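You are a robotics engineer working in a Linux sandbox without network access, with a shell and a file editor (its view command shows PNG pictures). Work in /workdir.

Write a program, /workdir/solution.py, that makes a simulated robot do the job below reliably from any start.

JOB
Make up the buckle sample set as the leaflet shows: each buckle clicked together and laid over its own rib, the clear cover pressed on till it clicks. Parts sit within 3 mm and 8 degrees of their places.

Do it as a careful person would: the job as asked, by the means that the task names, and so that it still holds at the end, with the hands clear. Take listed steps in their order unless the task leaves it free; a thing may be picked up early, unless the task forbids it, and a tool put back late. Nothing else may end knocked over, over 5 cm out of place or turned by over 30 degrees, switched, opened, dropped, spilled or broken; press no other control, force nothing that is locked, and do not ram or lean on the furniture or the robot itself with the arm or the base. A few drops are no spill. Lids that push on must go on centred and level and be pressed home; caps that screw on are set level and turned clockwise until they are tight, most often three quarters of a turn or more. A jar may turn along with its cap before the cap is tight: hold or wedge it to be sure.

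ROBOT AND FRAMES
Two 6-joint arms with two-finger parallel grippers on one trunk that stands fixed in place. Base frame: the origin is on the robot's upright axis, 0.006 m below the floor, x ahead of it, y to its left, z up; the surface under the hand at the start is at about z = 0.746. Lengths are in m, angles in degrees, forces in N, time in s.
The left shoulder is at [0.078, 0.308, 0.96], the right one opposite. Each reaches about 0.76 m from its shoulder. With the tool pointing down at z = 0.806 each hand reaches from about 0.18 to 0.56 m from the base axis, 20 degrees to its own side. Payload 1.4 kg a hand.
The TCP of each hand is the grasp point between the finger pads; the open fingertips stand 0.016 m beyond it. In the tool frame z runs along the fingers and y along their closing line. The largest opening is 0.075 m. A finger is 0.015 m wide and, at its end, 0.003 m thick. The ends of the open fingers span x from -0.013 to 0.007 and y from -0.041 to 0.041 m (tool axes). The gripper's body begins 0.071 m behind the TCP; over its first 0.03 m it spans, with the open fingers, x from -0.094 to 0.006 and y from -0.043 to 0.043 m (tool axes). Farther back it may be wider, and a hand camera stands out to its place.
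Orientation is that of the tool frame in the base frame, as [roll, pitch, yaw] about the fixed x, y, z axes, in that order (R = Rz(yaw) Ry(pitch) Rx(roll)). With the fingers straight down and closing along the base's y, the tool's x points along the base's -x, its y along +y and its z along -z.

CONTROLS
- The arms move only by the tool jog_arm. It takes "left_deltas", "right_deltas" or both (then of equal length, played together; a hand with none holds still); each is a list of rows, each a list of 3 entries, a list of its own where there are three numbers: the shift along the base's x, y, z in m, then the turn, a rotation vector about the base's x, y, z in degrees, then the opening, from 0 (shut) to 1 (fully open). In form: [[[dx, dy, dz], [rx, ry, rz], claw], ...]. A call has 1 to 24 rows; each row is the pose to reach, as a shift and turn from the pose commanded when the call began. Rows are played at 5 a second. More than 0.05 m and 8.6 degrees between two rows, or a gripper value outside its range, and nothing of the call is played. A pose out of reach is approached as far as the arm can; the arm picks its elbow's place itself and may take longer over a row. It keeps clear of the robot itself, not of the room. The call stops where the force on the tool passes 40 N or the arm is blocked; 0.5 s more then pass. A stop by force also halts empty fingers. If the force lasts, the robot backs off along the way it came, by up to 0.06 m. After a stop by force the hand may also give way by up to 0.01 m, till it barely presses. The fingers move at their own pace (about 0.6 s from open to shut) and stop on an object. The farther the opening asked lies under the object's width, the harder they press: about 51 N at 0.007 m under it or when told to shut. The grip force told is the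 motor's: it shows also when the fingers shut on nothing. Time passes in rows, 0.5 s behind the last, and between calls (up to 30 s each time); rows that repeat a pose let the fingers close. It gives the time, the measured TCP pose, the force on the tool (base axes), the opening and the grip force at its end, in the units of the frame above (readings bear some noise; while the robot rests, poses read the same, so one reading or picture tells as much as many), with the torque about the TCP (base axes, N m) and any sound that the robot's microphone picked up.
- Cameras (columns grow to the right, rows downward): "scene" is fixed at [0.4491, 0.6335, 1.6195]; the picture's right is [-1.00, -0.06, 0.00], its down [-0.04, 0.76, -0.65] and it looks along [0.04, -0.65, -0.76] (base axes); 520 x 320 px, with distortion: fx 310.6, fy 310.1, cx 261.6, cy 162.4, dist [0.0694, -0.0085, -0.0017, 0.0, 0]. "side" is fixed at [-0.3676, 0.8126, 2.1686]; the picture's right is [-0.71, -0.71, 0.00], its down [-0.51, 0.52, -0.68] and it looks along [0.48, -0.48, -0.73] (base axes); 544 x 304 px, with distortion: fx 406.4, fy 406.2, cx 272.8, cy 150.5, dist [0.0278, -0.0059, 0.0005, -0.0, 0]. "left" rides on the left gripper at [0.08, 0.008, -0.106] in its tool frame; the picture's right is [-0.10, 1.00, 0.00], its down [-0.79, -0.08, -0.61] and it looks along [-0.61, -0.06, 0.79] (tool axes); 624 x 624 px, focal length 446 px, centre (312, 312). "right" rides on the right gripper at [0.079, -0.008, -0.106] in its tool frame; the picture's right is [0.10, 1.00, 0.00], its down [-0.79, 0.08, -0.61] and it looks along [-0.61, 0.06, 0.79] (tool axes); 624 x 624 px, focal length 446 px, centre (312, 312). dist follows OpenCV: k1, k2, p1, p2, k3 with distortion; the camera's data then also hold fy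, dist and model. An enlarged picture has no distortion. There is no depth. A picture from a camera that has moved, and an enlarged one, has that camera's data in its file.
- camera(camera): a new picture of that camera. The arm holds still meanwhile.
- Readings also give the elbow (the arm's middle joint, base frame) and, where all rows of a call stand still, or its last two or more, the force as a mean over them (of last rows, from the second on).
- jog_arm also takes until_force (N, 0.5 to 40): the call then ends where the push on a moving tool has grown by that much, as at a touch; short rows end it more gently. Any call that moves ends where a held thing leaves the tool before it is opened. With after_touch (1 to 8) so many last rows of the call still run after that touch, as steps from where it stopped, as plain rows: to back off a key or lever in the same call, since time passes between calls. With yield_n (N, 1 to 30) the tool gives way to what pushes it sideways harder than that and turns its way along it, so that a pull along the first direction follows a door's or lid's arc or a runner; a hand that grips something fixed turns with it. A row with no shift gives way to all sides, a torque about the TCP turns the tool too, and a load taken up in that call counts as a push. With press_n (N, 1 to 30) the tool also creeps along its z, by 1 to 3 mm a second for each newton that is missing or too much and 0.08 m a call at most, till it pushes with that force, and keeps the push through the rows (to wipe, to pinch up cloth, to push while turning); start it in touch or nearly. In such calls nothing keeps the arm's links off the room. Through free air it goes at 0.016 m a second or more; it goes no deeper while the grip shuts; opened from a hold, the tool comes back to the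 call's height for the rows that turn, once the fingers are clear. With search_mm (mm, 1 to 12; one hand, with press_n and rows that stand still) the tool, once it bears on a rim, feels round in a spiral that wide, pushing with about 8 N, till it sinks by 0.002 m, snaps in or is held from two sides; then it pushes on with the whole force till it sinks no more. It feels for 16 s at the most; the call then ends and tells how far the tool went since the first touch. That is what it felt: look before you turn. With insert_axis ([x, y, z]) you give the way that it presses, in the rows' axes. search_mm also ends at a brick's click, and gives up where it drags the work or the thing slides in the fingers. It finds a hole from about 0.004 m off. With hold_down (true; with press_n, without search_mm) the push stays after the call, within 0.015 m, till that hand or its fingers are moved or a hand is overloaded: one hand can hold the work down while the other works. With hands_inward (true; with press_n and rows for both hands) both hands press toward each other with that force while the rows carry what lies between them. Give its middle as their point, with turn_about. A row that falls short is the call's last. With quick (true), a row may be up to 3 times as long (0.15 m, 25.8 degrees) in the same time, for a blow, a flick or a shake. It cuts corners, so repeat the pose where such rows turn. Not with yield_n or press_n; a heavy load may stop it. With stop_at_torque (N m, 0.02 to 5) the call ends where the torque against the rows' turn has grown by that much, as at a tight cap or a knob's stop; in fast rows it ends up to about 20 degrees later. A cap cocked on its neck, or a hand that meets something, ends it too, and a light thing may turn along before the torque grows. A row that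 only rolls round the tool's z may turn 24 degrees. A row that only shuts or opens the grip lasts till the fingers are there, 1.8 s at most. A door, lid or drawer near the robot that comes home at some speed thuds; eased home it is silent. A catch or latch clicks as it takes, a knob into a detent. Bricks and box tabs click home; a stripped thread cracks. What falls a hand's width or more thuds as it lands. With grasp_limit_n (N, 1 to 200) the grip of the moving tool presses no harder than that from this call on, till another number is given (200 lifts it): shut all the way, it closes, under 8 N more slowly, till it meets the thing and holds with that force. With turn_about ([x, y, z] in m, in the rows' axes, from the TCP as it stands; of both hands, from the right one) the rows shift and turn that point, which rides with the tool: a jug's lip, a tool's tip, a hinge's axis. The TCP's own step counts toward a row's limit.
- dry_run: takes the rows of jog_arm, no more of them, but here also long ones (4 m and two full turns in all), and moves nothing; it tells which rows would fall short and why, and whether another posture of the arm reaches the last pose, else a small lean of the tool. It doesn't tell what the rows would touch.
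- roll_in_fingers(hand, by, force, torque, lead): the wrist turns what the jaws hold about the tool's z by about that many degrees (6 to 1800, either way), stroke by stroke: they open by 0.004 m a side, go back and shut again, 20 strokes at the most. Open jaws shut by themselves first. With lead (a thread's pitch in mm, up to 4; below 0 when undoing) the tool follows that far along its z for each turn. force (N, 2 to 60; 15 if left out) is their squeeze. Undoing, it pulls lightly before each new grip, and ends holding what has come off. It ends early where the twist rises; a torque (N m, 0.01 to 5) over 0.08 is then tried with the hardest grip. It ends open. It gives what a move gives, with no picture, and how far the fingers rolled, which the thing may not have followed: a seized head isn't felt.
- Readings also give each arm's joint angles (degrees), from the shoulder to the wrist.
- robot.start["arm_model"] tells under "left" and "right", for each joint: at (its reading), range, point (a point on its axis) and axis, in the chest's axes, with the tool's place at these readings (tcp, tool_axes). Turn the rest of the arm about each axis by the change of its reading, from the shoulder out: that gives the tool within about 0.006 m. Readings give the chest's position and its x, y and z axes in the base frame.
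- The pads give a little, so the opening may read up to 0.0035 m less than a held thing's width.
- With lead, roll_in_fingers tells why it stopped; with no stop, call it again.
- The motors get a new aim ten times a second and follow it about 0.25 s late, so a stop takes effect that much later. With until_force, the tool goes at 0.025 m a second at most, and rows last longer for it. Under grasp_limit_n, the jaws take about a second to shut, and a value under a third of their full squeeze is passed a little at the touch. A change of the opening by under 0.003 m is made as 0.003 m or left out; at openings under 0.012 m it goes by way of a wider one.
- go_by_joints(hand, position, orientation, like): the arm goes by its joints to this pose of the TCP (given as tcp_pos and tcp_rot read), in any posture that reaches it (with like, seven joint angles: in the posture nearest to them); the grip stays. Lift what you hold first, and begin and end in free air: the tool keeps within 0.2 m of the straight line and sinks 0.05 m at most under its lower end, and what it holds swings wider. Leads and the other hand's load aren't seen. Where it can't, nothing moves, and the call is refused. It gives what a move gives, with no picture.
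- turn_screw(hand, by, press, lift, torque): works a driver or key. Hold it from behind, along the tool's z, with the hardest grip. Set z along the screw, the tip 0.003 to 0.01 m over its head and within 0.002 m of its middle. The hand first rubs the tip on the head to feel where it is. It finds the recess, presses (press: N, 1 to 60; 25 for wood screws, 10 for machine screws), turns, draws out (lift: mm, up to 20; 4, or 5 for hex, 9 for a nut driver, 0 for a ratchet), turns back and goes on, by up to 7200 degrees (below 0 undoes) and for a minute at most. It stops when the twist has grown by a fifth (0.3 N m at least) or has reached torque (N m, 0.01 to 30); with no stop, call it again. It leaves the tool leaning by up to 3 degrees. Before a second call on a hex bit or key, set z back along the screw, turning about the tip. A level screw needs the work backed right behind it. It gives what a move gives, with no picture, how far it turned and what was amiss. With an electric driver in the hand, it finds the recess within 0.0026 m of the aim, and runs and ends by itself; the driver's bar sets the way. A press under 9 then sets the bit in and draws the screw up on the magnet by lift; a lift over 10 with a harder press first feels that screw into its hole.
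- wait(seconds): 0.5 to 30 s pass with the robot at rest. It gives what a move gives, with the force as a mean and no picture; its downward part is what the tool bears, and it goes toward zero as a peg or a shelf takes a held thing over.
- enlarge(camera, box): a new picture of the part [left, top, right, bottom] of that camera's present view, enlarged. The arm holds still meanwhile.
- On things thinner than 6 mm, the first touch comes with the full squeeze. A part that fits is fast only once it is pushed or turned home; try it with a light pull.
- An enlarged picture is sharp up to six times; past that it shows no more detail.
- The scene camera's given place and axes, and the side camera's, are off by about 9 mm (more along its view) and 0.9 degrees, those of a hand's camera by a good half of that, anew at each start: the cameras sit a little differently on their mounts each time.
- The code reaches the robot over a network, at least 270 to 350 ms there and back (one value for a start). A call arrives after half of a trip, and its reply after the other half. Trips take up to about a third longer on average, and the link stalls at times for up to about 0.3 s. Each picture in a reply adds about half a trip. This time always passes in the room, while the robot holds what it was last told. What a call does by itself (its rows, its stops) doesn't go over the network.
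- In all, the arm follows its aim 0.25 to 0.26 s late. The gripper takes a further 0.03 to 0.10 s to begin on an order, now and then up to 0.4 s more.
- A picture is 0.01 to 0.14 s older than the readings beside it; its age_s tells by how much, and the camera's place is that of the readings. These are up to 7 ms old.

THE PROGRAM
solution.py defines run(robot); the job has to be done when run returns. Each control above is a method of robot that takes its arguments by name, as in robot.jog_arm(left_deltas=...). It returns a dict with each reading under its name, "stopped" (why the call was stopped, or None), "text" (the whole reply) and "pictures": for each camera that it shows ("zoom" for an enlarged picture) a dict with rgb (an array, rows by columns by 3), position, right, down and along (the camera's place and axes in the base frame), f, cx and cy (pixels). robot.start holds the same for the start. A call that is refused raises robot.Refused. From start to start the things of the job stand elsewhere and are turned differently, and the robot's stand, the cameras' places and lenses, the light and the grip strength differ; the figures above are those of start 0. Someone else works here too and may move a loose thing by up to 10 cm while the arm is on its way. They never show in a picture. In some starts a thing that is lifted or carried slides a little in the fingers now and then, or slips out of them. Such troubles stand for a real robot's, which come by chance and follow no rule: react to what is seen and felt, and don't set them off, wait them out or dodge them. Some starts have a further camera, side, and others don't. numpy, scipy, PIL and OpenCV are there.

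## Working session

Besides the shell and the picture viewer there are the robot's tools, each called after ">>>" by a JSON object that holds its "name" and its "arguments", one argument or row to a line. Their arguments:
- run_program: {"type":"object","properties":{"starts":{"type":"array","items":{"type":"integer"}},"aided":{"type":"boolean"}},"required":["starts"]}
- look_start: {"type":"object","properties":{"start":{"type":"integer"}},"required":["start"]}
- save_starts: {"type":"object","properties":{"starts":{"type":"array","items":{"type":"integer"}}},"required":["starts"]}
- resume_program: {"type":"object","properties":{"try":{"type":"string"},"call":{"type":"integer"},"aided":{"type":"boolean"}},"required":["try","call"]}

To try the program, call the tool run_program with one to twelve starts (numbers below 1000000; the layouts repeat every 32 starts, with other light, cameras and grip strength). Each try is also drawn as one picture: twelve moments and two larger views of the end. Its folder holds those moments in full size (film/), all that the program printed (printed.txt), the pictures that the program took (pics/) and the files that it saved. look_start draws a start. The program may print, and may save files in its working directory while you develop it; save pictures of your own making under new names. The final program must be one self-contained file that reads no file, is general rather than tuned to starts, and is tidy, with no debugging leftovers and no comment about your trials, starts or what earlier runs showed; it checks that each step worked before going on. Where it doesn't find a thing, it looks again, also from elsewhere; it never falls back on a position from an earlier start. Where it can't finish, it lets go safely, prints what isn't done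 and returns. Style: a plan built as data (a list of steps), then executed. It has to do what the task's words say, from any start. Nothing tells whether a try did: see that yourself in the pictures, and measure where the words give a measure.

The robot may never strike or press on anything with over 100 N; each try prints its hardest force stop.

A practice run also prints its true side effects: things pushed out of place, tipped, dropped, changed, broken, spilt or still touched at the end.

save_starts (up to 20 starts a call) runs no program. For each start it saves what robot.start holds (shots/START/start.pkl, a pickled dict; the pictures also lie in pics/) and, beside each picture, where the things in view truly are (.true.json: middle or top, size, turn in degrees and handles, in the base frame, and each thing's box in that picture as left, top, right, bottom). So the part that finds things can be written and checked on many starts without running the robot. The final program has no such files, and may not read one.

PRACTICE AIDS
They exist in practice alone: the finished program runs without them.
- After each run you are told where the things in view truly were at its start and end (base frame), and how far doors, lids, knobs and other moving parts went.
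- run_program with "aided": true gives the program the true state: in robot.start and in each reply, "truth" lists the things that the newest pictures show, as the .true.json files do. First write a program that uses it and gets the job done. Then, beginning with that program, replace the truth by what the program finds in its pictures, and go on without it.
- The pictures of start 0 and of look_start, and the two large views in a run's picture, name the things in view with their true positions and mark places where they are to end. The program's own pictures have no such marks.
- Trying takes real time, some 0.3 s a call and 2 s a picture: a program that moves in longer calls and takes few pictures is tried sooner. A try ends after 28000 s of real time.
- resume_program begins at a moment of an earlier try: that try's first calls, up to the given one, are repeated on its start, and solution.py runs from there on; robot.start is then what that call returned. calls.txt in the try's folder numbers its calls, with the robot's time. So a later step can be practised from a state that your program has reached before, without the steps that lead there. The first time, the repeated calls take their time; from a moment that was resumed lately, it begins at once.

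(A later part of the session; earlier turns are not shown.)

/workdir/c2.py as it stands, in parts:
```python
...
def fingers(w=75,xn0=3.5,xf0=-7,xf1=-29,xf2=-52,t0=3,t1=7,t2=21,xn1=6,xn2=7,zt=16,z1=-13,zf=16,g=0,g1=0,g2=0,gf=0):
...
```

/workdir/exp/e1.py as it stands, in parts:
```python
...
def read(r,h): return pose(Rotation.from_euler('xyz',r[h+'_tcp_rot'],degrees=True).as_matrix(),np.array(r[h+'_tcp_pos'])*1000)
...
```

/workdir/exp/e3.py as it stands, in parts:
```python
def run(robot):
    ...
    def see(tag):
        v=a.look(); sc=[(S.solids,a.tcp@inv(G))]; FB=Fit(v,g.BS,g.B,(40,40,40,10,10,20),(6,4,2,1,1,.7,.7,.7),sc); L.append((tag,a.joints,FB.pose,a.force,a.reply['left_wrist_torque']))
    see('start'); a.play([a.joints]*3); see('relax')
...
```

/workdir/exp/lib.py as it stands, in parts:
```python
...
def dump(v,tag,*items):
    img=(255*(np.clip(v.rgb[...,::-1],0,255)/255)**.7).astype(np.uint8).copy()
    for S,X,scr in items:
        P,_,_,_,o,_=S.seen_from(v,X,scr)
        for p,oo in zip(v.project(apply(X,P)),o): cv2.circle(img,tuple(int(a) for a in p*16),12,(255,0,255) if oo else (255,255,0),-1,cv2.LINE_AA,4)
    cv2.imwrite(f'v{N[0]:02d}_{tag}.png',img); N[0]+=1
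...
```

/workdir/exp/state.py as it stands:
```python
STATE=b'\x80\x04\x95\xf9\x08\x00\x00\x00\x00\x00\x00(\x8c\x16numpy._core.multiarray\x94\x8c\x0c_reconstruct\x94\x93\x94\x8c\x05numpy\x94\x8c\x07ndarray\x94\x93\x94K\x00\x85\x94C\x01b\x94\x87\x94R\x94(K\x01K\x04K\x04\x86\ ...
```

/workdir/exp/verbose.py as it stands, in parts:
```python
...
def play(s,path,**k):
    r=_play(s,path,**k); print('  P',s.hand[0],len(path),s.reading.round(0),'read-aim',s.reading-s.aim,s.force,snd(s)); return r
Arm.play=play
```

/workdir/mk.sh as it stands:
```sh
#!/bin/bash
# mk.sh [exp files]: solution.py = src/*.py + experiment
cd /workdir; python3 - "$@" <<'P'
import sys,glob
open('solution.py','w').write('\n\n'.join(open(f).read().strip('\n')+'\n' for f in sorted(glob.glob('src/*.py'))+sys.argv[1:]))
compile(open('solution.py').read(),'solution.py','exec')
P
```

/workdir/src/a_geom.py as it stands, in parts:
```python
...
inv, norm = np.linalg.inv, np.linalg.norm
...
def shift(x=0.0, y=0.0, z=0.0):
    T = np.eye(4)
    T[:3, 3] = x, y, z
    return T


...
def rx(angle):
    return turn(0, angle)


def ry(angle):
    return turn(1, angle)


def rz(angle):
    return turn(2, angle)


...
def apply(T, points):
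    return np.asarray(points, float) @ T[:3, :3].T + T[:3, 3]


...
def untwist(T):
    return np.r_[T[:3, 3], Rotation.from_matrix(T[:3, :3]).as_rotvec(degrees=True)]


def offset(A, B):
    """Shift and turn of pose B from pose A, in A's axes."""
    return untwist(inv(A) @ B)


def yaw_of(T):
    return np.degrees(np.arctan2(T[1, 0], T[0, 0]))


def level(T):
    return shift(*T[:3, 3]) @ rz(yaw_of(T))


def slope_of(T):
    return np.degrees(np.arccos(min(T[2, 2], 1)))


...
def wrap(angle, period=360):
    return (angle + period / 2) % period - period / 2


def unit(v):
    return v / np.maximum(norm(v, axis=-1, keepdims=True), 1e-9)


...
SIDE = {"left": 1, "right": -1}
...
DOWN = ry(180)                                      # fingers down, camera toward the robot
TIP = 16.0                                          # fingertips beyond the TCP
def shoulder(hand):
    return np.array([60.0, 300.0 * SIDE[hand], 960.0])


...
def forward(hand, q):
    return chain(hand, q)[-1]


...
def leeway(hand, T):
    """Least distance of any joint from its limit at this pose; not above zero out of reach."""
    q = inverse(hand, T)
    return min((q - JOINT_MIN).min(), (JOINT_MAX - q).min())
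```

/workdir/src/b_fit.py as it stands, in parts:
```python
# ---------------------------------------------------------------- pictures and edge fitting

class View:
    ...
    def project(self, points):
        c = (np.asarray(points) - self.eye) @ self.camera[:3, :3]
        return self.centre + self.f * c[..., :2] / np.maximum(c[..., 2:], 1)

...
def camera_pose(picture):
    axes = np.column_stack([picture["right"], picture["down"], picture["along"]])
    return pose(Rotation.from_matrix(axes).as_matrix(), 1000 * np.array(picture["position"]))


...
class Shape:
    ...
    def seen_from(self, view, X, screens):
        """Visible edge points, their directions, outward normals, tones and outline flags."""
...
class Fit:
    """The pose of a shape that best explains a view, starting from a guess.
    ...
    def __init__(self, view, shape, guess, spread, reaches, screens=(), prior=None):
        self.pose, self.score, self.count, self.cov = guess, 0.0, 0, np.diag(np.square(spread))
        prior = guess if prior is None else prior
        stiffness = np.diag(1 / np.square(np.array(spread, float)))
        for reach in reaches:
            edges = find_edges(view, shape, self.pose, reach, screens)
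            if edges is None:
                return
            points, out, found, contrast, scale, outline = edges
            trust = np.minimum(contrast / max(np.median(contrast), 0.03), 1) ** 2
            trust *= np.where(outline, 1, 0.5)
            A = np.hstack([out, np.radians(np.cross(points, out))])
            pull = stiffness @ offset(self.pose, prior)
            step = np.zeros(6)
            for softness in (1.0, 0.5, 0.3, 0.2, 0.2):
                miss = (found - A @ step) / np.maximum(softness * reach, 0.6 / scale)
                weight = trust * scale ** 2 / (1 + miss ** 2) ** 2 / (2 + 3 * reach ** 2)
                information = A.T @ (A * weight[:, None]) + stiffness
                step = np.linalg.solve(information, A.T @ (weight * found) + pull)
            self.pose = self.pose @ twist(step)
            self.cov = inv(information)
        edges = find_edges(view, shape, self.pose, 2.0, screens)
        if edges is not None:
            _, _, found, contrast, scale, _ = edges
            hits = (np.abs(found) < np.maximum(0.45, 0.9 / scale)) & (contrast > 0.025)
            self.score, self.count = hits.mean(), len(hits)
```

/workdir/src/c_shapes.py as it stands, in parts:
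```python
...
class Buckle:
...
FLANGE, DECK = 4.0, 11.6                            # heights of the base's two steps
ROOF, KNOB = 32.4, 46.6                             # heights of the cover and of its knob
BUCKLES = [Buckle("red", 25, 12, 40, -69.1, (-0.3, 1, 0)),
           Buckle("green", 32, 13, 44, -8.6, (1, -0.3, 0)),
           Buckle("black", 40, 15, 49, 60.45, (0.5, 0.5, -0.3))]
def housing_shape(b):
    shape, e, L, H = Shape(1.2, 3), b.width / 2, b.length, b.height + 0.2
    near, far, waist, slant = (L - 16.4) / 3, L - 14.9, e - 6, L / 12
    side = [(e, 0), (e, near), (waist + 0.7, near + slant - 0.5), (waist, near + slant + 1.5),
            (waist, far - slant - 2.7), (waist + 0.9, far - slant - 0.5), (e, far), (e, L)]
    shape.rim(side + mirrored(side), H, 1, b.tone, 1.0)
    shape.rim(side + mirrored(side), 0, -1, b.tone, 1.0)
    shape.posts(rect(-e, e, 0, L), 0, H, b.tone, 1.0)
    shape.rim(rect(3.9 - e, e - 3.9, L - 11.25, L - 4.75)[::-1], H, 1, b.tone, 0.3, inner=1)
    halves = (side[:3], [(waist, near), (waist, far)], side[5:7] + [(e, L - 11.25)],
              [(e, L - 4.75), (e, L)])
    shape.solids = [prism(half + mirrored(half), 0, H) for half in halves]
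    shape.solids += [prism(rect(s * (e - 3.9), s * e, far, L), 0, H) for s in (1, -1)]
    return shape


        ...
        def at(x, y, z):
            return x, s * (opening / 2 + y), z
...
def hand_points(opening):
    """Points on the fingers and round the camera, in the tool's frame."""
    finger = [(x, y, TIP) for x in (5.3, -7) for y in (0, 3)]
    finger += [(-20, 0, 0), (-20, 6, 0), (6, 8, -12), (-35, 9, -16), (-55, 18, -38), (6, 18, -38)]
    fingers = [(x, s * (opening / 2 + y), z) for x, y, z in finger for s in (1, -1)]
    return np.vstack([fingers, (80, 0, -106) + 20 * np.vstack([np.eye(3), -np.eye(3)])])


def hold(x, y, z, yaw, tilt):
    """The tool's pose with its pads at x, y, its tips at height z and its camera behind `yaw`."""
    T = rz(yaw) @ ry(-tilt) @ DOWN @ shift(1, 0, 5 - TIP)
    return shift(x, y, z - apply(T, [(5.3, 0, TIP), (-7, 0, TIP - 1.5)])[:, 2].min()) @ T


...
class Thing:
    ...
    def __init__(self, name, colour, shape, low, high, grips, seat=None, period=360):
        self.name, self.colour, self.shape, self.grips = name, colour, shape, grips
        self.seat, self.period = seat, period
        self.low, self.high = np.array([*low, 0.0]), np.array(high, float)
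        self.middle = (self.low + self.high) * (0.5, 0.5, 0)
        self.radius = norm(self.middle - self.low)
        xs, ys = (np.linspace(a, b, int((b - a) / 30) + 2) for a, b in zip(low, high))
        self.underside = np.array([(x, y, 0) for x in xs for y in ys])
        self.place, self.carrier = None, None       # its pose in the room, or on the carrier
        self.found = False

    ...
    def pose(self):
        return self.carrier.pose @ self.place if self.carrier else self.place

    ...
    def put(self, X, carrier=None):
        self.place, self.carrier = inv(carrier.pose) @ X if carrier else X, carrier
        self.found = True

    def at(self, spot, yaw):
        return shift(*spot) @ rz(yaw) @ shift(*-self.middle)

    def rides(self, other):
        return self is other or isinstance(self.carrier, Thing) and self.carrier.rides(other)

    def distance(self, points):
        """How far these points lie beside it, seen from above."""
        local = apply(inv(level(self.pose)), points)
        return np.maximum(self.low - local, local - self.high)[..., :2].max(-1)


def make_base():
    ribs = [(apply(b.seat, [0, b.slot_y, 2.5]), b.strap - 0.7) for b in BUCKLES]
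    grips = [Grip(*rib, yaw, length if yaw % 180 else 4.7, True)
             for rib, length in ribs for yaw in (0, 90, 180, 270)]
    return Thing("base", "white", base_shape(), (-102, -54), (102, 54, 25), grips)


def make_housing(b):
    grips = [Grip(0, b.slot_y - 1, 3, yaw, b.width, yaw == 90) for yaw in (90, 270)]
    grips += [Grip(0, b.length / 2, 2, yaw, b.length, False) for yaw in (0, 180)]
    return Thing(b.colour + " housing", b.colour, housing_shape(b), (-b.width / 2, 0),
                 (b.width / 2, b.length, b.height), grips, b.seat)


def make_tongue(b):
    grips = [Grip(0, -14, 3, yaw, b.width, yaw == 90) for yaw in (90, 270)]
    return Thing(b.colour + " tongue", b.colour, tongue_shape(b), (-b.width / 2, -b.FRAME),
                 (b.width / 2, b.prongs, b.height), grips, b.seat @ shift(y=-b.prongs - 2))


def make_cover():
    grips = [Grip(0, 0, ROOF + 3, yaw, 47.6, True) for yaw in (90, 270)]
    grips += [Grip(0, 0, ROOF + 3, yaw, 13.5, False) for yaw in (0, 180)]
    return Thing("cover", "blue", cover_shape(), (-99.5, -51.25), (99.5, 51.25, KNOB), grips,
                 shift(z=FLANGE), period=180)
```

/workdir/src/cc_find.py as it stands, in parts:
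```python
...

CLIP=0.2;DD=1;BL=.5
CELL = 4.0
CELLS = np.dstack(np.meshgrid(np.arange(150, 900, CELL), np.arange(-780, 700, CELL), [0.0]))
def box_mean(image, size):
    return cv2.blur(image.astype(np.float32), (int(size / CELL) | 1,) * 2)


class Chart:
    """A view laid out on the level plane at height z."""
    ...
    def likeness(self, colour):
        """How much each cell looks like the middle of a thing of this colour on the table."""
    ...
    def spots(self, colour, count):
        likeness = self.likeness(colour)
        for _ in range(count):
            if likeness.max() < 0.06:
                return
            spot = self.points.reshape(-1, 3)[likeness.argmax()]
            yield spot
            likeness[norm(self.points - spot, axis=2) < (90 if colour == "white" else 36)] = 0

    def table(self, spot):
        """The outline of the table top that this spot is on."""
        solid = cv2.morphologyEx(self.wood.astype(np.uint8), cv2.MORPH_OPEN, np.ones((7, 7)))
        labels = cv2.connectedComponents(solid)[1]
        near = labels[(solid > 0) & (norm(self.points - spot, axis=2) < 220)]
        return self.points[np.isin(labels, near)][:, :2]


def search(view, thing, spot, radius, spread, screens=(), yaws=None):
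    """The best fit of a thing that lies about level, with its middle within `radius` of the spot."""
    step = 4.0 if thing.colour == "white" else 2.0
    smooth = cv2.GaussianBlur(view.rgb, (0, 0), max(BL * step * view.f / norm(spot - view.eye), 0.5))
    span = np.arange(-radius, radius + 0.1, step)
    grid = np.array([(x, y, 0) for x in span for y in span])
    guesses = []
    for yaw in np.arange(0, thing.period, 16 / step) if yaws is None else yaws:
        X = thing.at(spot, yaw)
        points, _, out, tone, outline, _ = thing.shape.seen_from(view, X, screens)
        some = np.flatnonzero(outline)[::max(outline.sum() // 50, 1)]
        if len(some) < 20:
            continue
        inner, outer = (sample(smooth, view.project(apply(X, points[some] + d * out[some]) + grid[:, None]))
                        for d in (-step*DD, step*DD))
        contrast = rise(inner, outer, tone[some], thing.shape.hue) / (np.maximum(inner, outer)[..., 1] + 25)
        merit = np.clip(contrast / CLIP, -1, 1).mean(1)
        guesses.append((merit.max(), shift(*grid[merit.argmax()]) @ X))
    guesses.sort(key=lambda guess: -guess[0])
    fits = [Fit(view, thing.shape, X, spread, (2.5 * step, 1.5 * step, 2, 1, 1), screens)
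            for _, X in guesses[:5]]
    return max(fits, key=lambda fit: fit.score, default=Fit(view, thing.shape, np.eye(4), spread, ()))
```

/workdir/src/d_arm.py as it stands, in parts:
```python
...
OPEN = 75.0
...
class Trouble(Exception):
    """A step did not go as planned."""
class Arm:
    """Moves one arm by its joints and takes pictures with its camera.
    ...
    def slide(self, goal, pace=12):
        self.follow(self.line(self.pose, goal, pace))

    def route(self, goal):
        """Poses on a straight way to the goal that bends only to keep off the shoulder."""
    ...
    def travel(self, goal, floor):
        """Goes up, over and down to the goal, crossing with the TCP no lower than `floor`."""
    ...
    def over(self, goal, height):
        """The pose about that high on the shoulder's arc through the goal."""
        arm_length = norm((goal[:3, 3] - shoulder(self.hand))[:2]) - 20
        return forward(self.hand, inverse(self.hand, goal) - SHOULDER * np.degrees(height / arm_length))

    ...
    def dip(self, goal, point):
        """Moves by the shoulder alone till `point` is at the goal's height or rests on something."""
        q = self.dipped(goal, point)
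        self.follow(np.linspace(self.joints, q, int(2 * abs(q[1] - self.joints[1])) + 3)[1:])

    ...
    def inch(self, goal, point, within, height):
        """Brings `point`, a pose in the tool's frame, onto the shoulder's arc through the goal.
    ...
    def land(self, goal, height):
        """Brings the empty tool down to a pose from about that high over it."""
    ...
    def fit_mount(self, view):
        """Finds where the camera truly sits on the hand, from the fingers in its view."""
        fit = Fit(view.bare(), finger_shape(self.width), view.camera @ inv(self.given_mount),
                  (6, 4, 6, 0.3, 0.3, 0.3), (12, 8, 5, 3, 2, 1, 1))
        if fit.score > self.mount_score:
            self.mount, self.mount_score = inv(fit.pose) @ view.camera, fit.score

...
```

```bash
cd /workdir && sed -i 's/Shape(1.2, 3)/Shape(1.2, hue=4)/' src/c_shapes.py && python3 - <<'E'
s=open('src/b_fit.py').read()
s=s.replace('''            _, _, found, contrast, scale, _ = edges
            hits = (np.abs(found) < np.maximum(0.45, 0.9 / scale)) & (contrast > 0.025)
''','''            _, _, found, contrast, scale, outline = edges
            hits = np.abs(found) < np.maximum(0.5, 0.9 / scale)
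            hits &= contrast > 0.025 * (1 + shape.hue * outline)
''')
open('src/b_fit.py','w').write(s)
s=open('src/cc_find.py').read()
s=s.replace("CLIP=0.2;DD=1;BL=.5\n","").replace("contrast / CLIP","5 * contrast / (1 + thing.shape.hue)").replace("(-step*DD, step*DD)","(-0.8 * step, 0.8 * step)").replace("BL * step","0.4 * step")
s=s.replace("        likeness = self.likeness(colour)\n","        likeness = box_mean(self.likeness(colour), 100 if colour == \"white\" else 28)\n")
s=s.replace("(90 if colour == \"white\" else 36)","(130 if colour == \"white\" else 42)")
open('src/cc_find.py','w').write(s)
E
cat > src/e_bench.py <<'E'
# ---------------------------------------------------------------- the bench

PLATFORM = 172.0                                    # the hand keeps ahead of the robot's platform
Grasp = namedtuple("Grasp", "arm grip tilt opening pose")


class Bench:
    """The table, the things on it, and the room that they leave to the arms."""

    def __init__(self, robot):
        self.arms = [Arm(robot, hand) for hand in SIDE]
        self.base, self.cover = make_base(), make_cover()
        self.housings = {b: make_housing(b) for b in BUCKLES}
        self.tongues = {b: make_tongue(b) for b in BUCKLES}
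        self.parts = [*self.housings.values(), *self.tongues.values()]
        self.things = [self.base, *self.parts, self.cover]
        self.z = 744.0                              # the table's height, until it is measured
        self.edges = np.zeros((0, 3))               # the table's outline

    def others(self, *things):
        """The things seen so far, except these and what rides on them."""
        return [t for t in self.things if t.place is not None and not any(map(t.rides, things))]

    def load(self, arm):
        return next((t for t in self.things if t.carrier is arm), None)

    def seat(self, thing):
        """The pose in which a thing belongs on the base, the way round that is nearest."""
        X = self.base.pose @ thing.seat
        turned = yaw_of(inv(X) @ thing.pose)
        return X @ rz(turned - wrap(turned, thing.period))

    def headroom(self, points, things, margin):
        """How far these points lie over the table and over the things within `margin` of them."""
        tops = np.full(len(points), self.z)
        for thing in things:
            near = thing.distance(points) < margin
            tops[near] = np.maximum(tops[near], thing.spot[2] + thing.high[2])
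        return (points[:, 2] - tops).min()

    def is_free(self, thing, X, gap=25):
        """Whether a thing would lie on the table at this pose, that far from all else."""
        points = apply(X, thing.underside)
        return ((points[:, :2] @ self.edges[:, :2].T + self.edges[:, 2] < -20).all()
                and all(other.distance(points).min() > gap for other in self.others(thing)))

    def admits(self, arm, T, opening, things, spare=4):
        """Whether the arm reaches this pose with its hand clear of these things."""
        if leeway(arm.hand, T) < spare:
            return False
        points = apply(T, hand_points(opening))
        return points[:, 0].min() > PLATFORM and self.headroom(points, things, 4) > 0

    def grasps(self, thing, X, things, steepest=50):
        """The ways to take a thing that lies at X among these things, the more upright first."""
        found = []
        for arm, grip in itertools.product(self.arms, thing.grips):
            for tilt in range(0, steepest + 1, 2):
                G = hold(*grip[:4], tilt)
                spare = leeway(arm.hand, X @ G)
                for gap in (24, 12) * int(spare > 4):
                    opening = min(grip.width + gap, OPEN)
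                    if self.admits(arm, X @ G, opening, things):
                        cost = tilt - 0.6 * min(spare, 20) - gap / 2 - 8 * grip.fine + abs(grip.x) / 10
                        found.append((cost, Grasp(arm, grip, tilt, opening, G)))
                        break
        return [grasp for _, grasp in sorted(found, key=lambda entry: entry[0])]

    def go(self, arm, goal):
        """Takes a hand to a pose over whatever lies on the way, with the other arm out of it."""
        for other in self.arms:
            if other is not arm:
                self.park(other)
        self.cross(arm, goal)

    def cross(self, arm, goal):
        load = self.load(arm)
        points = hand_points(max(arm.opening, arm.width))
        if load:
            points = np.vstack([points, apply(load.place, load.underside)])
        things = self.others(load)
        arm.travel(goal, 18 + max(T[2, 3] - self.headroom(apply(T, points), things, 25)
                                  for T in [arm.pose] + arm.route(goal)))

    def park(self, arm):
        if not arm.parked:
            self.cross(arm, shift(*shoulder(arm.hand)) @ rz(35 * SIDE[arm.hand]) @ shift(245, 0, -60) @ DOWN)
            arm.parked = True
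E
cat > src/f_eyes.py <<'E'
# ---------------------------------------------------------------- looking

GOOD = 0.6                                          # the least score of a fit that is believed
VIEWPOINTS = (-90, 10, 0), (-30, -5, 20), (30, 30, -20), (90, 10, 0)    # roll, tilt, lean


def best(fits):
    return max(fits, key=lambda fit: fit.score)


def viewpoint(arm, spot, distance, roll=0, tilt=0, lean=0):
    """A pose from which the hand's camera shows the spot, tilted further where reach needs it."""
    heading = rz(np.degrees(np.arctan2(*(spot - shoulder(arm.hand))[1::-1])))
    back = shift(*-arm.mount[:3, 3] - distance * unit(np.array([-0.4, 0, 0.92])))
    for tilted in range(tilt, 60, 5):
        T = shift(*spot) @ heading @ ry(-tilted) @ rx(lean) @ rz(roll) @ DOWN @ back
        if leeway(arm.hand, T) > 5:
            break
    return T


class Eyes:
    """Keeps the bench's picture of where things are up to date."""

    def __init__(self, robot, bench):
        self.robot, self.bench, self.calibrated = robot, bench, False
        self.cameras = {name: camera_pose(picture) for name, picture in robot.start["pictures"].items()
                        if name not in SIDE}

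    def screens(self, thing):
        return [(t.shape.solids, t.pose) for t in self.bench.parts
                if t is not thing and t.found and t.carrier]

    def room_view(self, name, point=None, radius=None):
        return take_view(self.robot, name, self.cameras[name], point, radius)

    def lookouts(self):
        """One way after another to look at the table: the room's cameras, then the hands'."""
        bench = self.bench
        for arm in bench.arms:
            bench.park(arm)
        for name in sorted(self.cameras):
            yield partial(self.room_view, name)
        for reach, heading in itertools.product((480, 620, 340), (0, -35, 25)):
            for arm in bench.arms:
                spot = apply(rz(heading * SIDE[arm.hand]), (reach, 0, 0)) + shoulder(arm.hand)
                spot[2], arm.opening = bench.z, OPEN
                bench.go(arm, viewpoint(arm, spot, 340))
                yield arm.look

    def survey(self, things):
        """Looks round till all these things are found."""
        for look in self.lookouts():
            self.spot(look, look(), things)
            if all(thing.found for thing in things):
                return
        raise Trouble("not to be seen: " + ", ".join(t.name for t in things if not t.found))

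    def spot(self, look, view, things):
        """Tries the shapes of missing things wherever a view shows their colour."""
        bench, tried = self.bench, []
        charts = {height: Chart(view, bench.z + height) for height in (9, KNOB - 5)}
        for colour in dict.fromkeys(t.colour for t in things):
            for spot in charts[KNOB - 5 if colour == "blue" else 9].spots(colour, 6):
                missing = [t for t in things if t.colour == colour and not t.found]
                known = [t.spot for t in bench.parts if t.found] + tried
                if not missing or any(norm((spot - other)[:2]) < 25 for other in known):
                    continue
                spot = np.r_[spot[:2], bench.z]
                zoom = look(spot, missing[0].radius + 50)
                alike = [t for t in bench.things if t.colour == colour]
                fits = {t: self.search(zoom, t, spot) for t in alike}
                thing = max(alike, key=lambda t: fits[t].score)
                if thing in missing and fits[thing].score > GOOD and fits[thing].count > 100:
                    self.settle(thing, fits[thing].pose)

    def search(self, view, thing, spot, yaws=None):
        height = 4 if self.calibrated or view.eye[2] > self.bench.z + 500 else 20
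        radius = 48 if thing is self.bench.base else 22
        return search(view, thing, spot, radius, (30, 30, height, 3, 3, 10), self.screens(thing), yaws)

    def refit(self, view, thing, spread, starts=((0, 0),)):
        """The best fit of a thing near to where it is thought to be."""
        X, screens = thing.pose, self.screens(thing)
        return best(Fit(view, thing.shape, X @ shift(*start), spread, (5, 3, 2, 1, 1), screens, X)
                    for start in starts)

    def settle(self, thing, X):
        """Notes where a thing lies, and whether on the base."""
        base = self.bench.base
        on_base = thing is not base and base.distance(apply(X, thing.middle)) < 8
        thing.put(X, base if on_base else None)

    def fit_base(self, view):
        """The base in a view of a hand that is not calibrated yet."""
        base = self.bench.base
        spots = [base.spot] + [spot - (0, 0, 9) for spot in Chart(view, base.spot[2] + 9).spots("white", 2)]
        fit = best(self.search(view, base, spot) for spot in spots)
        return best([fit] + [Fit(view, base.shape, fit.pose @ rz(yaw) @ shift(y=y), (30, 30, 20, 5, 5, 10),
                                 (12, 8, 5, 3, 2, 1, 1)) for yaw in (0, 180) for y in (-7, 0, 7)])

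    def calibrate(self):
        """Finds the joints' true angles, and the base, from several views of it with each hand."""
        bench, base, sightings = self.bench, self.bench.base, []
        for arm, angles in itertools.product(bench.arms, VIEWPOINTS):
            bench.go(arm, viewpoint(arm, base.spot, 250, *angles))
            view = arm.look()
            arm.fit_mount(view)
            fit = self.fit_base(view)
            if fit.score > 0.75 and fit.count > 200:
                sightings.append((arm, arm.reading, inv(view.camera) @ fit.pose))
                base.put(level(shift(z=bench.z - fit.pose[2, 3]) @ fit.pose))
        base.found = False
        if min(sum(sighting[0] is arm for sighting in sightings) for arm in bench.arms) < 3:
            raise Trouble("too few views show the base")
        biases, X, misfit = solve_biases(sightings, base.pose)
        if misfit > 6:
            raise Trouble("the views of the base do not agree")
        for arm in bench.arms:
            arm.bias = biases[arm.hand]
        base.put(X)
        bench.z, self.calibrated = X[2, 3], True

    def map_table(self):
        """Corrects the aim of the room's cameras by the base, and finds the table's outline."""
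        bench, base, points = self.bench, self.bench.base, []
        for arm in bench.arms:
            bench.park(arm)
        for name, camera in self.cameras.items():
            fit = search(self.room_view(name, base.spot, 190), base, base.spot, 72, (30, 30, 4, 1, 1, 5),
                         yaws=yaw_of(base.pose) + np.arange(-3, 4))
            if fit.score > 0.5:
                rays = [[unit(X[:3, 3] - camera[:3, 3])] for X in (base.pose, fit.pose)]
                camera[:3, :3] = Rotation.from_rotvec(np.cross(rays[1][0], rays[0][0])).as_matrix() @ camera[:3, :3]
            points.append(Chart(self.room_view(name), bench.z).table(base.spot))
        points.append(apply(base.pose, 1.5 * base.underside)[:, :2])
        bench.edges = ConvexHull(np.vstack(points)).equations

    def check_base(self, view):
        base = self.bench.base
        spread = 8, 8, 3, 0.7, 0.7, 4
        fit = self.refit(view, base, spread, itertools.product((0, -6, 6), repeat=2))
        if fit.score < 0.7:
            fit = best([fit, search(view, base, base.spot, 24, spread, self.screens(base),
                                    yaw_of(base.pose) + np.arange(-12, 13, 3))])
        base.found = fit.score > 0.5
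        if not base.found:
            raise Trouble("the base is not where it was")
        base.put(fit.pose)

    def check_load(self, view, arm):
        """Sees how the thing in a hand sits between the fingers."""
        thing, spread = self.bench.load(arm), (3, 6, 6, 10, 3, 3)
        fit = self.refit(view, thing, spread)
        if fit.score < 0.8:
            grip = inv(thing.place) @ shift(z=TIP - 5)
            slid = [thing.pose @ grip @ shift(x, 0, z) @ ry(pitch) @ inv(grip)
                    for x, z, pitch in itertools.product((-5, 0, 5), (0, 4), (-12, 0, 12))]
            fit = best([fit] + [Fit(view, thing.shape, X, spread, (4, 3, 2, 1, 1), self.screens(thing))
                                for X in slid])
        if fit.score < 0.5:
            raise Trouble(f"the {thing.name} is not held as it was")
        thing.put(fit.pose, arm)

    def locate(self, arm, thing):
        """Finds a thing that should be lying under the hand."""
        view = arm.look()
        if thing.rides(self.bench.base):
            self.check_base(view)
        if thing is not self.bench.base:
            fit = best([self.refit(view, thing, (10, 10, 4, 3, 3, 10)),
                        self.search(view, thing, thing.spot, yaw_of(thing.pose) + np.arange(-16, 17, 4))])
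            if fit.score < 0.8:
                fit = best([fit, self.search(view, thing, thing.spot)])
            thing.found = False
            if fit.score > GOOD:
                self.settle(thing, fit.pose)
            else:
                self.spot(arm.look, view, [thing])
            if not thing.found:
                raise Trouble(f"the {thing.name} is not where it was")


def solve_biases(sightings, guess):
    """The joint biases and the base's pose that fit all sightings, and the worst one's misfit."""
    def unpack(p):
        return {"left": p[:6], "right": p[6:12]}, shift(*p[12:15]) @ rz(p[15])

    def seen(sighting, bias):
        arm, q, in_camera = sighting
        return forward(arm.hand, q + bias) @ arm.mount @ in_camera

    def misses(p):
        biases, X = unpack(p)
        return np.array([w @ offset(X, seen(s, biases[s[0].hand])) for w, s in zip(weights, sightings)])

    weights = []
    for sighting in sightings:
        play = np.array([offset(seen(sighting, 0), seen(sighting, d)) for d in 0.2 * np.eye(6)])
        weights.append(inv(np.linalg.cholesky(play.T @ play + np.diag([.3, .3, .5, .3, .3, .15]) ** 2)))
    p = least_squares(lambda p: np.r_[misses(p).ravel(), p[:12] / 2],
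                      np.r_[np.zeros(12), guess[:3, 3], yaw_of(guess)], loss="soft_l1").x
    return *unpack(p), np.abs(misses(p)).max()
E
cat > src/g_hands.py <<'E'
# ---------------------------------------------------------------- taking and setting down

class Hands:
    """Moves things about on the table."""

    def __init__(self, bench, eyes):
        self.bench, self.eyes = bench, eyes

    def obstacles(self, thing):
        """What the hand has to keep clear of when it takes this thing."""
        return [other for other in self.bench.others(thing) if not thing.rides(other)]

    def direct(self, thing, grasps, goal):
        """The first of these grasps with which the thing can also be set at its goal."""
        steepest = 36 if thing is self.bench.base else 16
        for grasp, yaw in itertools.product(grasps, range(0, 360, thing.period)):
            if (grasp.grip.fine and grasp.tilt <= steepest
                    and self.bench.admits(grasp.arm, goal @ rz(yaw) @ grasp.pose, grasp.opening, [], 8)):
                return grasp

    def free_poses(self, thing, goal):
        """Where the thing could be laid on the table, those on the way to its goal first."""
        bench, here, there = self.bench, thing.spot, apply(goal, thing.middle)
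        spots = [np.array([x, y, bench.z]) for x in range(260, 580, 30) for y in range(-450, 451, 30)]
        choices = sorted(itertools.product(spots, range(-150, 181, 30)), key=lambda choice:
                         norm(choice[0] - here) + 1.5 * norm(choice[0] - there) + abs(choice[1]))
        poses = (thing.at(spot, yaw_of(goal) + yaw) for spot, yaw in choices)
        return (X for X in poses if bench.is_free(thing, X))

    def choose(self, thing, goal):
        """A grasp for the thing and, unless it serves at the goal too, where to take a new hold."""
        bench, things = self.bench, self.bench.others(thing)
        grasps = bench.grasps(thing, self.footing(thing), self.obstacles(thing))
        if self.direct(thing, grasps, goal):
            return self.direct(thing, grasps, goal), None
        first = {(grasp.arm, grasp.grip): grasp for grasp in grasps[::-1]}
        grasps = [grasp for grasp in grasps if first[grasp.arm, grasp.grip] is grasp][:4]
        stops = ((grasp, X) for X in self.free_poses(thing, goal) for grasp in grasps
                 if bench.admits(grasp.arm, X @ grasp.pose, grasp.opening + 10, things, 8))
        stops = list(itertools.islice(stops, 40)) if grasps else []
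        for grasp, X in stops:
            if self.direct(thing, bench.grasps(thing, X, things, 8), goal):
                return grasp, X
        return stops[0] if stops else (None, None)

    def footing(self, thing):
        return level(thing.pose) if slope_of(thing.pose) < 5 else thing.pose

    def fetch(self, thing, goal):
        """Gets a thing into a hand that can set it at its goal, and tells which."""
        bench = self.bench
        for _ in range(6):
            grasp, stop = self.choose(thing, goal)
            if grasp is None:
                raise Trouble(f"there is no way to take the {thing.name}")
            arm, expected = grasp.arm, thing.pose
            arm.opening = OPEN
            bench.go(arm, arm.over(self.footing(thing) @ grasp.pose, 35) @ shift(z=-15))
            self.eyes.locate(arm, thing)
            T = self.footing(thing) @ grasp.pose
            if norm(offset(expected, thing.pose)) < 30 and bench.admits(arm, T, grasp.opening, self.obstacles(thing), 2):
                self.take(thing, grasp)
                if stop is None:
                    return arm
                self.set_down(thing, stop)
        raise Trouble(f"the {thing.name} could not be brought within reach")

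    def take(self, thing, grasp):
        arm, T = grasp.arm, self.footing(thing) @ grasp.pose
        arm.opening = grasp.opening
        arm.slide(arm.over(T, 18))
        arm.land(T, 18)
        arm.grip(0)
        if abs(arm.width + 1 - grasp.grip.width) > 2.5:
            raise Trouble(f"the fingers missed the {thing.name}")
        along, _, deeper = offset(T, arm.pose)[:3]
        thing.put(arm.pose @ inv(grasp.pose @ shift(along, 0, deeper)), arm)

    def set_down(self, thing, X):
        arm = thing.carrier
        self.bench.go(arm, arm.over(X @ inv(thing.place), 10))
        arm.dip(shift(z=-4) @ X, thing.place)
        self.let_go(thing)

    def let_go(self, thing):
        arm, X = thing.carrier, thing.pose
        arm.grip(arm.width + 16)
        self.eyes.settle(thing, X)
        arm.slide(arm.over(arm.pose, 25), 8)
E
cat > src/h_job.py <<'E'
# ---------------------------------------------------------------- the job

class Job:
    """The steps that make up the set, and the checks that tell whether they are done."""

    def __init__(self, robot):
        self.bench = Bench(robot)
        self.eyes = Eyes(robot, self.bench)
        self.hands = Hands(self.bench, self.eyes)
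        self.base_drawn, self.clicked = False, set()

    def across(self, X, y, z, arms=None):
        """The arm and the pose that best close the fingers along a buckle at X, round its y."""
        choices = [(arm, hold(0, y, z, yaw, 7)) for arm in arms or self.bench.arms for yaw in (0, 180)]
        return max(choices, key=lambda choice: leeway(choice[0].hand, X @ choice[1]))

    def within_reach(self, X, housing_arms, tongue_arms):
        """Whether these arms can do all their work on a base that lies at X."""
        bench = self.bench
        work = [(t, housing_arms) for t in bench.housings.values()] + [(t, tongue_arms) for t in bench.tongues.values()]
        return all(any(bench.admits(arm, X @ t.seat @ hold(*t.grips[0][:4], 0), OPEN, [], 12) for arm in arms)
                   for t, arms in work)

    def draw_base(self):
        """Sets the base down near the robot, its labels toward it."""
        bench, base = self.bench, self.bench.base
        left, right = bench.arms
        steps = sorted(itertools.product(range(-20, 161, 10), range(-300, 301, 15), range(-45, 46, 15)),
                       key=norm)
        poses = [shift(345 + x, 15 + y, bench.z) @ rz(yaw - 105) for x, y, yaw in steps]
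        goal = next((X for teams in (([left], [right]), (bench.arms, bench.arms)) for X in poses
                     if bench.is_free(base, X) and self.within_reach(X, *teams)), None)
        if goal is None:
            raise Trouble("there is no room to work in")
        arm = self.hands.fetch(base, goal)
        self.hands.set_down(base, goal)
        self.base_drawn = True

    def is_seated(self, thing):
        if thing.carrier is not self.bench.base or not thing.found:
            return False
        return (np.abs(offset(self.bench.seat(thing), thing.pose)) < (2.5, 2.5, 2.5, 5, 5, 6)).all()

    def watch(self, arm):
        view = arm.look()
        self.eyes.check_load(view, arm)
        self.eyes.check_base(view)

    def lay(self, thing, lip, hover, within):
        """Lowers a thing into its seat, whose mouth lies `lip` higher, and lets go of it."""
        bench = self.bench
        arm = self.hands.fetch(thing, bench.seat(thing))
        turns = range(0, 360, thing.period)
        seat = max((thing.seat @ rz(yaw) for yaw in turns),
                   key=lambda X: leeway(arm.hand, bench.base.pose @ X @ inv(thing.place)))
        mouth = shift(z=lip) @ seat
        bench.go(arm, arm.over(bench.base.pose @ mouth @ inv(thing.place), hover + 5))
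        for _ in range(4):
            for _ in range(7):
                self.watch(arm)
                if arm.inch(bench.base.pose @ mouth, thing.place, within, hover):
                    break
            arm.dip(shift(z=-3) @ bench.base.pose @ seat, thing.place)
            self.watch(arm)
            if (np.abs(offset(bench.base.pose @ seat, thing.pose)[:3]) < (2, 2, 3.5)).all():
                self.hands.let_go(thing)
                arm.grip(OPEN)
                self.eyes.locate(arm, thing)
                return
            arm.dip(shift(z=hover + 2) @ bench.base.pose @ mouth, thing.place)
        raise Trouble(f"the {thing.name} does not go into its seat")

    def lay_housing(self, b):
        self.lay(self.bench.housings[b], b.rib_height - 0.5, 7, (0.5, 0.5, 1, 1.2, 1.2, 0.8))

    def lay_tongue(self, b):
        self.lay(self.bench.tongues[b], 0, 7, (0.7, 0.7, 1, 1.5, 1.5, 1.2))

    def gap(self, b):
        """How far a tongue still has to slide into its housing; endless if it is not lined up."""
        tongue = self.bench.tongues[b]
        if b in self.clicked:
            return 0
        if tongue.carrier is not self.bench.base or not tongue.found:
            return np.inf
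        x, y, z, *angles = offset(self.bench.housings[b].pose, tongue.pose @ shift(y=b.prongs))
        return b.prongs - y if abs(x) < 2.5 and y > -6 and abs(z) < 3 and norm(angles) < 9 else np.inf

    def push_tongue(self, b):
        """Slides a tongue into its housing with the back of a finger, by opening the hand."""
        bench, tongue = self.bench, self.bench.tongues[b]
        arm, G = self.across(level(tongue.pose), -b.FRAME - 9, 4.5)
        arm.opening = OPEN
        bench.go(arm, arm.over(level(tongue.pose) @ G, 22))
        self.eyes.locate(arm, tongue)
        if self.gap(b) == np.inf:
            raise Trouble(f"the {tongue.name} is not lined up")
        stroke = min(self.gap(b) + 2, OPEN / 2)
        arm.grip(0)
        arm.land(level(tongue.pose) @ G, 18)
        for opening in np.linspace(0, 2 * stroke, 5)[1:]:
            arm.grip(opening)
        tongue.put(tongue.pose @ shift(y=stroke - 4), bench.base)
        self.hover_to_click(b)

    def hover_to_click(self, b):
        bench, housing, tongue = self.bench, self.bench.housings[b], self.bench.tongues[b]
        arm, G = self.across(level(housing.pose), (b.length - 10) / 2, b.height - 6)
        arm.opening = OPEN
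        bench.go(arm, arm.over(level(housing.pose) @ shift(y=-8) @ G, 30))
        self.eyes.locate(arm, tongue)
        return arm

    def click(self, b):
        """Squeezes a buckle shut, one finger in the tongue's window and one behind the housing."""
        arm, housing = self.hover_to_click(b), self.bench.housings[b]
        if self.gap(b) > 9:
            raise Trouble(f"the {b.colour} tongue is not far enough in")
        near, far = -self.gap(b) - 11.5, b.length + 5
        T = level(housing.pose) @ self.across(level(housing.pose), (near + far) / 2, b.height - 5, [arm])[1]
        arm.opening = min(far - near, OPEN)
        arm.slide(arm.over(T, 14))
        arm.land(T, 12)
        arm.heard = ""
        arm.grip(0)
        shut = "snap" in arm.heard or "click" in arm.heard
        arm.grip(arm.width + 10)
        arm.slide(arm.over(arm.pose, 25), 8)
        if not shut:
            raise Trouble(f"the {b.colour} buckle did not click")
        self.clicked.add(b)
        self.bench.tongues[b].put(housing.pose @ shift(y=-0.5), self.bench.base)

    def lay_cover(self):
        self.lay(self.bench.cover, DECK - FLANGE - 0.5, 22, (0.6, 0.6, 1, 0.8, 0.6, 0.35))

    def press_cover(self):
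        bench, cover = self.bench, self.bench.cover
        grasp = next(g for g in bench.grasps(cover, level(cover.pose), []) if g.grip.fine)
        arm, T = grasp.arm, level(cover.pose) @ hold(0, 0, ROOF + 1, grasp.grip.yaw, 7)
        arm.opening = 66
        bench.go(arm, arm.over(T, 22))
        arm.land(T, 20)
        arm.heard = ""
        arm.play([arm.joints] * 24, press_n=30)
        shut = "snap" in arm.heard or "click" in arm.heard
        arm.slide(shift(z=40) @ arm.pose)
        if not shut:
            raise Trouble("the cover did not click")
        self.clicked.add(cover)

    def recover(self):
        """After a mishap, lays down whatever a hand still holds and lifts the hands clear."""
        bench = self.bench
        for arm in bench.arms:
            thing = bench.load(arm)
            if thing:
                arm.grip(0)
            if thing and arm.width > 2.5:
                self.hands.set_down(thing, next(
                    X for X in self.hands.free_poses(thing, thing.pose)
                    if bench.admits(arm, X @ inv(thing.place), OPEN, bench.others(thing))))
            elif not arm.parked:
                if thing:
                    thing.put(thing.at((*thing.spot[:2], bench.z), yaw_of(thing.pose)))
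                    thing.found = False
                arm.grip(arm.width + 12)
                arm.slide(shift(z=30) @ arm.pose)


Step = namedtuple("Step", "title action is_done")
TRIES = 5


def make_plan(job):
    bench, eyes = job.bench, job.eyes
    plan = [
        Step("find the base", partial(eyes.survey, [bench.base]), lambda: bench.base.found),
        Step("calibrate the arms", eyes.calibrate, lambda: eyes.calibrated),
        Step("map the table", eyes.map_table, lambda: len(bench.edges) > 0),
        Step("find the parts", partial(eyes.survey, bench.things), lambda: all(t.found for t in bench.things)),
        Step("draw the base near", job.draw_base, lambda: job.base_drawn)]
    for b in BUCKLES:
        plan.append(Step(f"lay the {b.colour} housing over its rib", partial(job.lay_housing, b),
                         partial(job.is_seated, bench.housings[b])))
    for b in BUCKLES:
        plan += [
            Step(f"line up the {b.colour} tongue", partial(job.lay_tongue, b), lambda b=b: job.gap(b) < np.inf),
            Step(f"push the {b.colour} tongue in", partial(job.push_tongue, b), lambda b=b: job.gap(b) < 9),
            Step(f"click the {b.colour} buckle shut", partial(job.click, b), lambda b=b: b in job.clicked)]
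    return plan + [
        Step("lay the cover on", job.lay_cover, partial(job.is_seated, bench.cover)),
        Step("press the cover home", job.press_cover, lambda: bench.cover in job.clicked),
        Step("take the hands away", lambda: [bench.park(arm) for arm in bench.arms],
             lambda: all(arm.parked for arm in bench.arms))]


def run(robot):
    """Carries out the first step that is not done, over and over, till none is left."""
    job, tries = Job(robot), Counter()
    plan = make_plan(job)
    while True:
        step = next((step for step in plan if not step.is_done()), None)
        if step is None:
            print("The set is made up.")
            return
        tries[step.title] += 1
        if tries[step.title] > TRIES:
            print("Not done:", "; ".join(step.title for step in plan if not step.is_done()))
            return
        try:
            step.action()
        except (Trouble, robot.Refused) as trouble:
            print(f"{step.title}: {trouble}")
            job.recover()
E
cat > exp/trace.py <<'E'
# ---- development only: tracing, overlays, saved states
import pickle,time,io,traceback,sys
np.set_printoptions(precision=2,suppress=True,linewidth=200)
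DBG=dict(n=0,calls=0,t=0,job=None,fits=[],view=None,truth={})
STOP_AFTER=globals().get('STOP_AFTER'); VERBOSE=globals().get('VERBOSE',0)
def log(*a): print(f"[{DBG['calls']:3d} {DBG['t']:4.0f}]",*a)
class Proxy:
    def __init__(s,r): s.r=r; s.start=r.start; s.Refused=r.Refused
    def __getattr__(s,k):
        def f(**kw):
            DBG['calls']+=1; r=getattr(s.r,k)(**kw); DBG['t']=r.get('time_s',DBG['t'])
            x=[l for l in r['text'].split('\n') if l and not l.startswith(('time_s','left_','right_','chest'))] if k not in('camera','enlarge') else 0
            if x: log('   <',k,x)
            for t in r.get('truth') or []: DBG['truth'][t['name']]=t
            return r
        return f
def flush():
    v=DBG['view']
    if v is None: return
    img=(255*(np.clip(v.rgb[...,::-1],0,255)/255)**.75).astype(np.uint8).copy(); y=12
    for name,S,X,scr,sc in DBG['fits']:
        P,_,_,_,o,_=S.seen_from(v,X,scr)
        for p,oo in zip(v.project(apply(X,P)),o): cv2.circle(img,tuple(int(a) for a in p*16),12,(255,0,255) if oo else (255,255,0),-1,cv2.LINE_AA,4)
        y+=14; cv2.putText(img,f'{name} {sc:.2f}',(3,y),0,.45,(255,0,0),1)
    cv2.imwrite(f"v{DBG['n']:03d}.jpg",img)
    pickle.dump(dict(jpg=cv2.imencode('.png',v.rgb.astype(np.uint8))[1],f=v.f,centre=v.centre,camera=v.camera,screens=v.screens,fits=[(f[0],f[2],f[3],f[4]) for f in DBG['fits']],state=DBG['vstate']),open(f"v{DBG['n']:03d}.pkl",'wb'))
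    DBG['view']=None; DBG['fits']=[]
_take=take_view
def take_view(*a,**k):
    flush(); DBG['n']+=1; DBG['view']=_take(*a,**k); b=DBG['job'].bench
    DBG['vstate']=dict(z=b.z,things={t.name:(t.pose,getattr(t.carrier,'name',getattr(t.carrier,'hand',None)),t.found) for t in b.things if t.place is not None},arms={a.hand:(a.pose,a.width) for a in b.arms})
    return DBG['view']
_fit=Fit.__init__
def fit_init(s,view,shape,guess,spread,reaches,screens=(),prior=None):
    _fit(s,view,shape,guess,spread,reaches,screens,prior)
    if view is DBG['view']:
        name=next((t.name for t in DBG['job'].bench.things if t.shape is shape),'?'); old=[f for f in DBG['fits'] if f[0]==name]
        if not old or old[0][4]<s.score: DBG['fits']=[f for f in DBG['fits'] if f[0]!=name]+[(name,shape,s.pose,screens,s.score)]; DBG['cnt',name]=s.count
Fit.__init__=fit_init
def scores(): return f"v{DBG['n']:03d} "+' '.join(f"{f[0]}:{f[4]:.2f}/{DBG['cnt',f[0]]}" for f in DBG['fits'])
def where(t):
    b=DBG['job'].bench
    if t.place is None: return None
    if t.seat is not None and b.base.distance(t.spot)<30: return 'seat'+str(offset(b.seat(t),t.pose))
    return str(np.r_[t.spot[:2],t.spot[2]-b.z,yaw_of(t.pose),slope_of(t.pose)].round(1))
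def after(cls,name,fn):
    old=getattr(cls,name)
    def f(s,*a,**k):
        r='!'
        try: r=old(s,*a,**k); return r
        finally: fn(s,r,*a)
    setattr(cls,name,f)
after(Eyes,'locate',lambda s,r,arm,t:log('  locate',arm.hand[0],t.name,scores(),where(t)))
after(Eyes,'spot',lambda s,r,look,view,things:log('  spot',f"v{DBG['n']:03d}",'missing',[t.name for t in things if not t.found]))
after(Eyes,'search',lambda s,r,view,t,spot,*a:sys._getframe(2).f_code.co_name in('spot','<dictcomp>') and log('    search',f"v{DBG['n']:03d}",t.name,spot.round(),round(r.score,2),r.count))
after(Eyes,'fit_base',lambda s,r,v:log('  fit_base',scores(),untwist(r.pose).round()))
after(Eyes,'map_table',lambda s,r:log('  cameras',[offset(camera_pose(s.robot.start['pictures'][n]),c)[3:] for n,c in s.cameras.items()]))
after(Eyes,'survey',lambda s,r,things:[log('   ',t.name,where(t)) for t in things])
after(Job,'watch',lambda s,r,arm:log('  watch',scores(),where(s.bench.load(arm)),'B',where(s.bench.base)))
after(Hands,'choose',lambda s,r,t,*a:log('  choose',t.name,r[0] and r!='!' and (r[0].arm.hand,'yaw',r[0].grip.yaw,'x',round(r[0].grip.x),'tilt',r[0].tilt,r[0].opening,None if r[1] is None else np.r_[r[1][:2,3],yaw_of(r[1])].round())))
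after(Hands,'take',lambda s,r,t,g:log('  take width',round(g.arm.width,1),g.grip.width))
after(Arm,'land',lambda s,r,T,*a:log('  land',(s.pose-T)[:3,3],offset(T,s.pose)[3:],'F',s.force))
after(Arm,'grip',lambda s,r,o:o==0 and log('   grip',round(s.width,1)))
if VERBOSE: after(Arm,'play',lambda s,r,p:log('    P',s.hand[0],len(p),s.reading.round(0),'read-aim',s.reading-s.aim,s.force,s.reply[s.hand+'_wrist_torque']))
_solve=solve_biases
def solve_biases(*a):
    r=_solve(*a); log('  biases',r[0],untwist(r[1]),'misfit',round(r[2],1),[round(a.mount_score,2) for a in DBG['job'].bench.arms]); return r
def objects(job): return [job,job.bench,job.eyes,job.hands,*job.bench.arms,*job.bench.things,*BUCKLES]
SKIP=('robot','shape','grips','reply','seat','low','high','middle','radius','underside','period')
def save(job):
    O=objects(job)
    class P(pickle.Pickler):
        def persistent_id(s,o): return next((i for i,x in enumerate(O) if x is o),None)
    lens={n:{k:(np.zeros(v.shape[:2]+(0,)) if k=='rgb' else v) for k,v in p.items()} for n,p in job.eyes.robot.start['pictures'].items()}
    with open(f"state_{DBG['calls']}.pkl",'wb') as f: P(f).dump(([{k:v for k,v in vars(o).items() if k not in SKIP} for o in O[:-3]],DBG['calls'],DBG['n'],lens))
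def load(job):
    O=objects(job)
    class U(pickle.Unpickler):
        def persistent_load(s,i): return O[i]
    V,DBG['calls'],DBG['n'],lens=U(io.BytesIO(STATE)).load()
    for o,v in zip(O,V): vars(o).update(v)
    job.eyes.robot.start['pictures']={n:{**p,'rgb':np.zeros(p['rgb'].shape[:2]+(3,),np.uint8)} for n,p in lens.items()}
_plan=make_plan
def make_plan(job):
    DBG['job']=job
    if 'STATE' in globals(): load(job)
    def traced(step):
        def f():
            log('STEP',step.title,'cpu',round(time.process_time())); save(job); step.action()
            if STOP_AFTER and STOP_AFTER in step.title: raise KeyboardInterrupt
        return step._replace(action=f)
    if 'experiment' in globals(): experiment(job); raise KeyboardInterrupt
    return [traced(s) for s in _plan(job)]
_run=run
def run(robot):
    p=Proxy(robot); t0=time.time()
    if 'STATE' in globals():
        class U(pickle.Unpickler):
            def persistent_load(s,i): return i
        lens=U(io.BytesIO(STATE)).load()[3]; p.start=dict(robot.start if 'left_width' in robot.start else robot.wait(seconds=.5))
        p.start['pictures']={n:{**q,'rgb':np.zeros(q['rgb'].shape[:2]+(3,),np.uint8)} for n,q in lens.items()}
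    try: _run(p)
    except KeyboardInterrupt: pass
    except Exception: traceback.print_exc(file=sys.stdout)
    flush(); save(DBG['job']); log('END real',round(time.time()-t0),'cpu',round(time.process_time()))
E
echo "STOP_AFTER='draw'" > exp/o.py; ./mk.sh exp/o.py exp/trace.py; python3 --version
```

```text
Python 3.13.15
```

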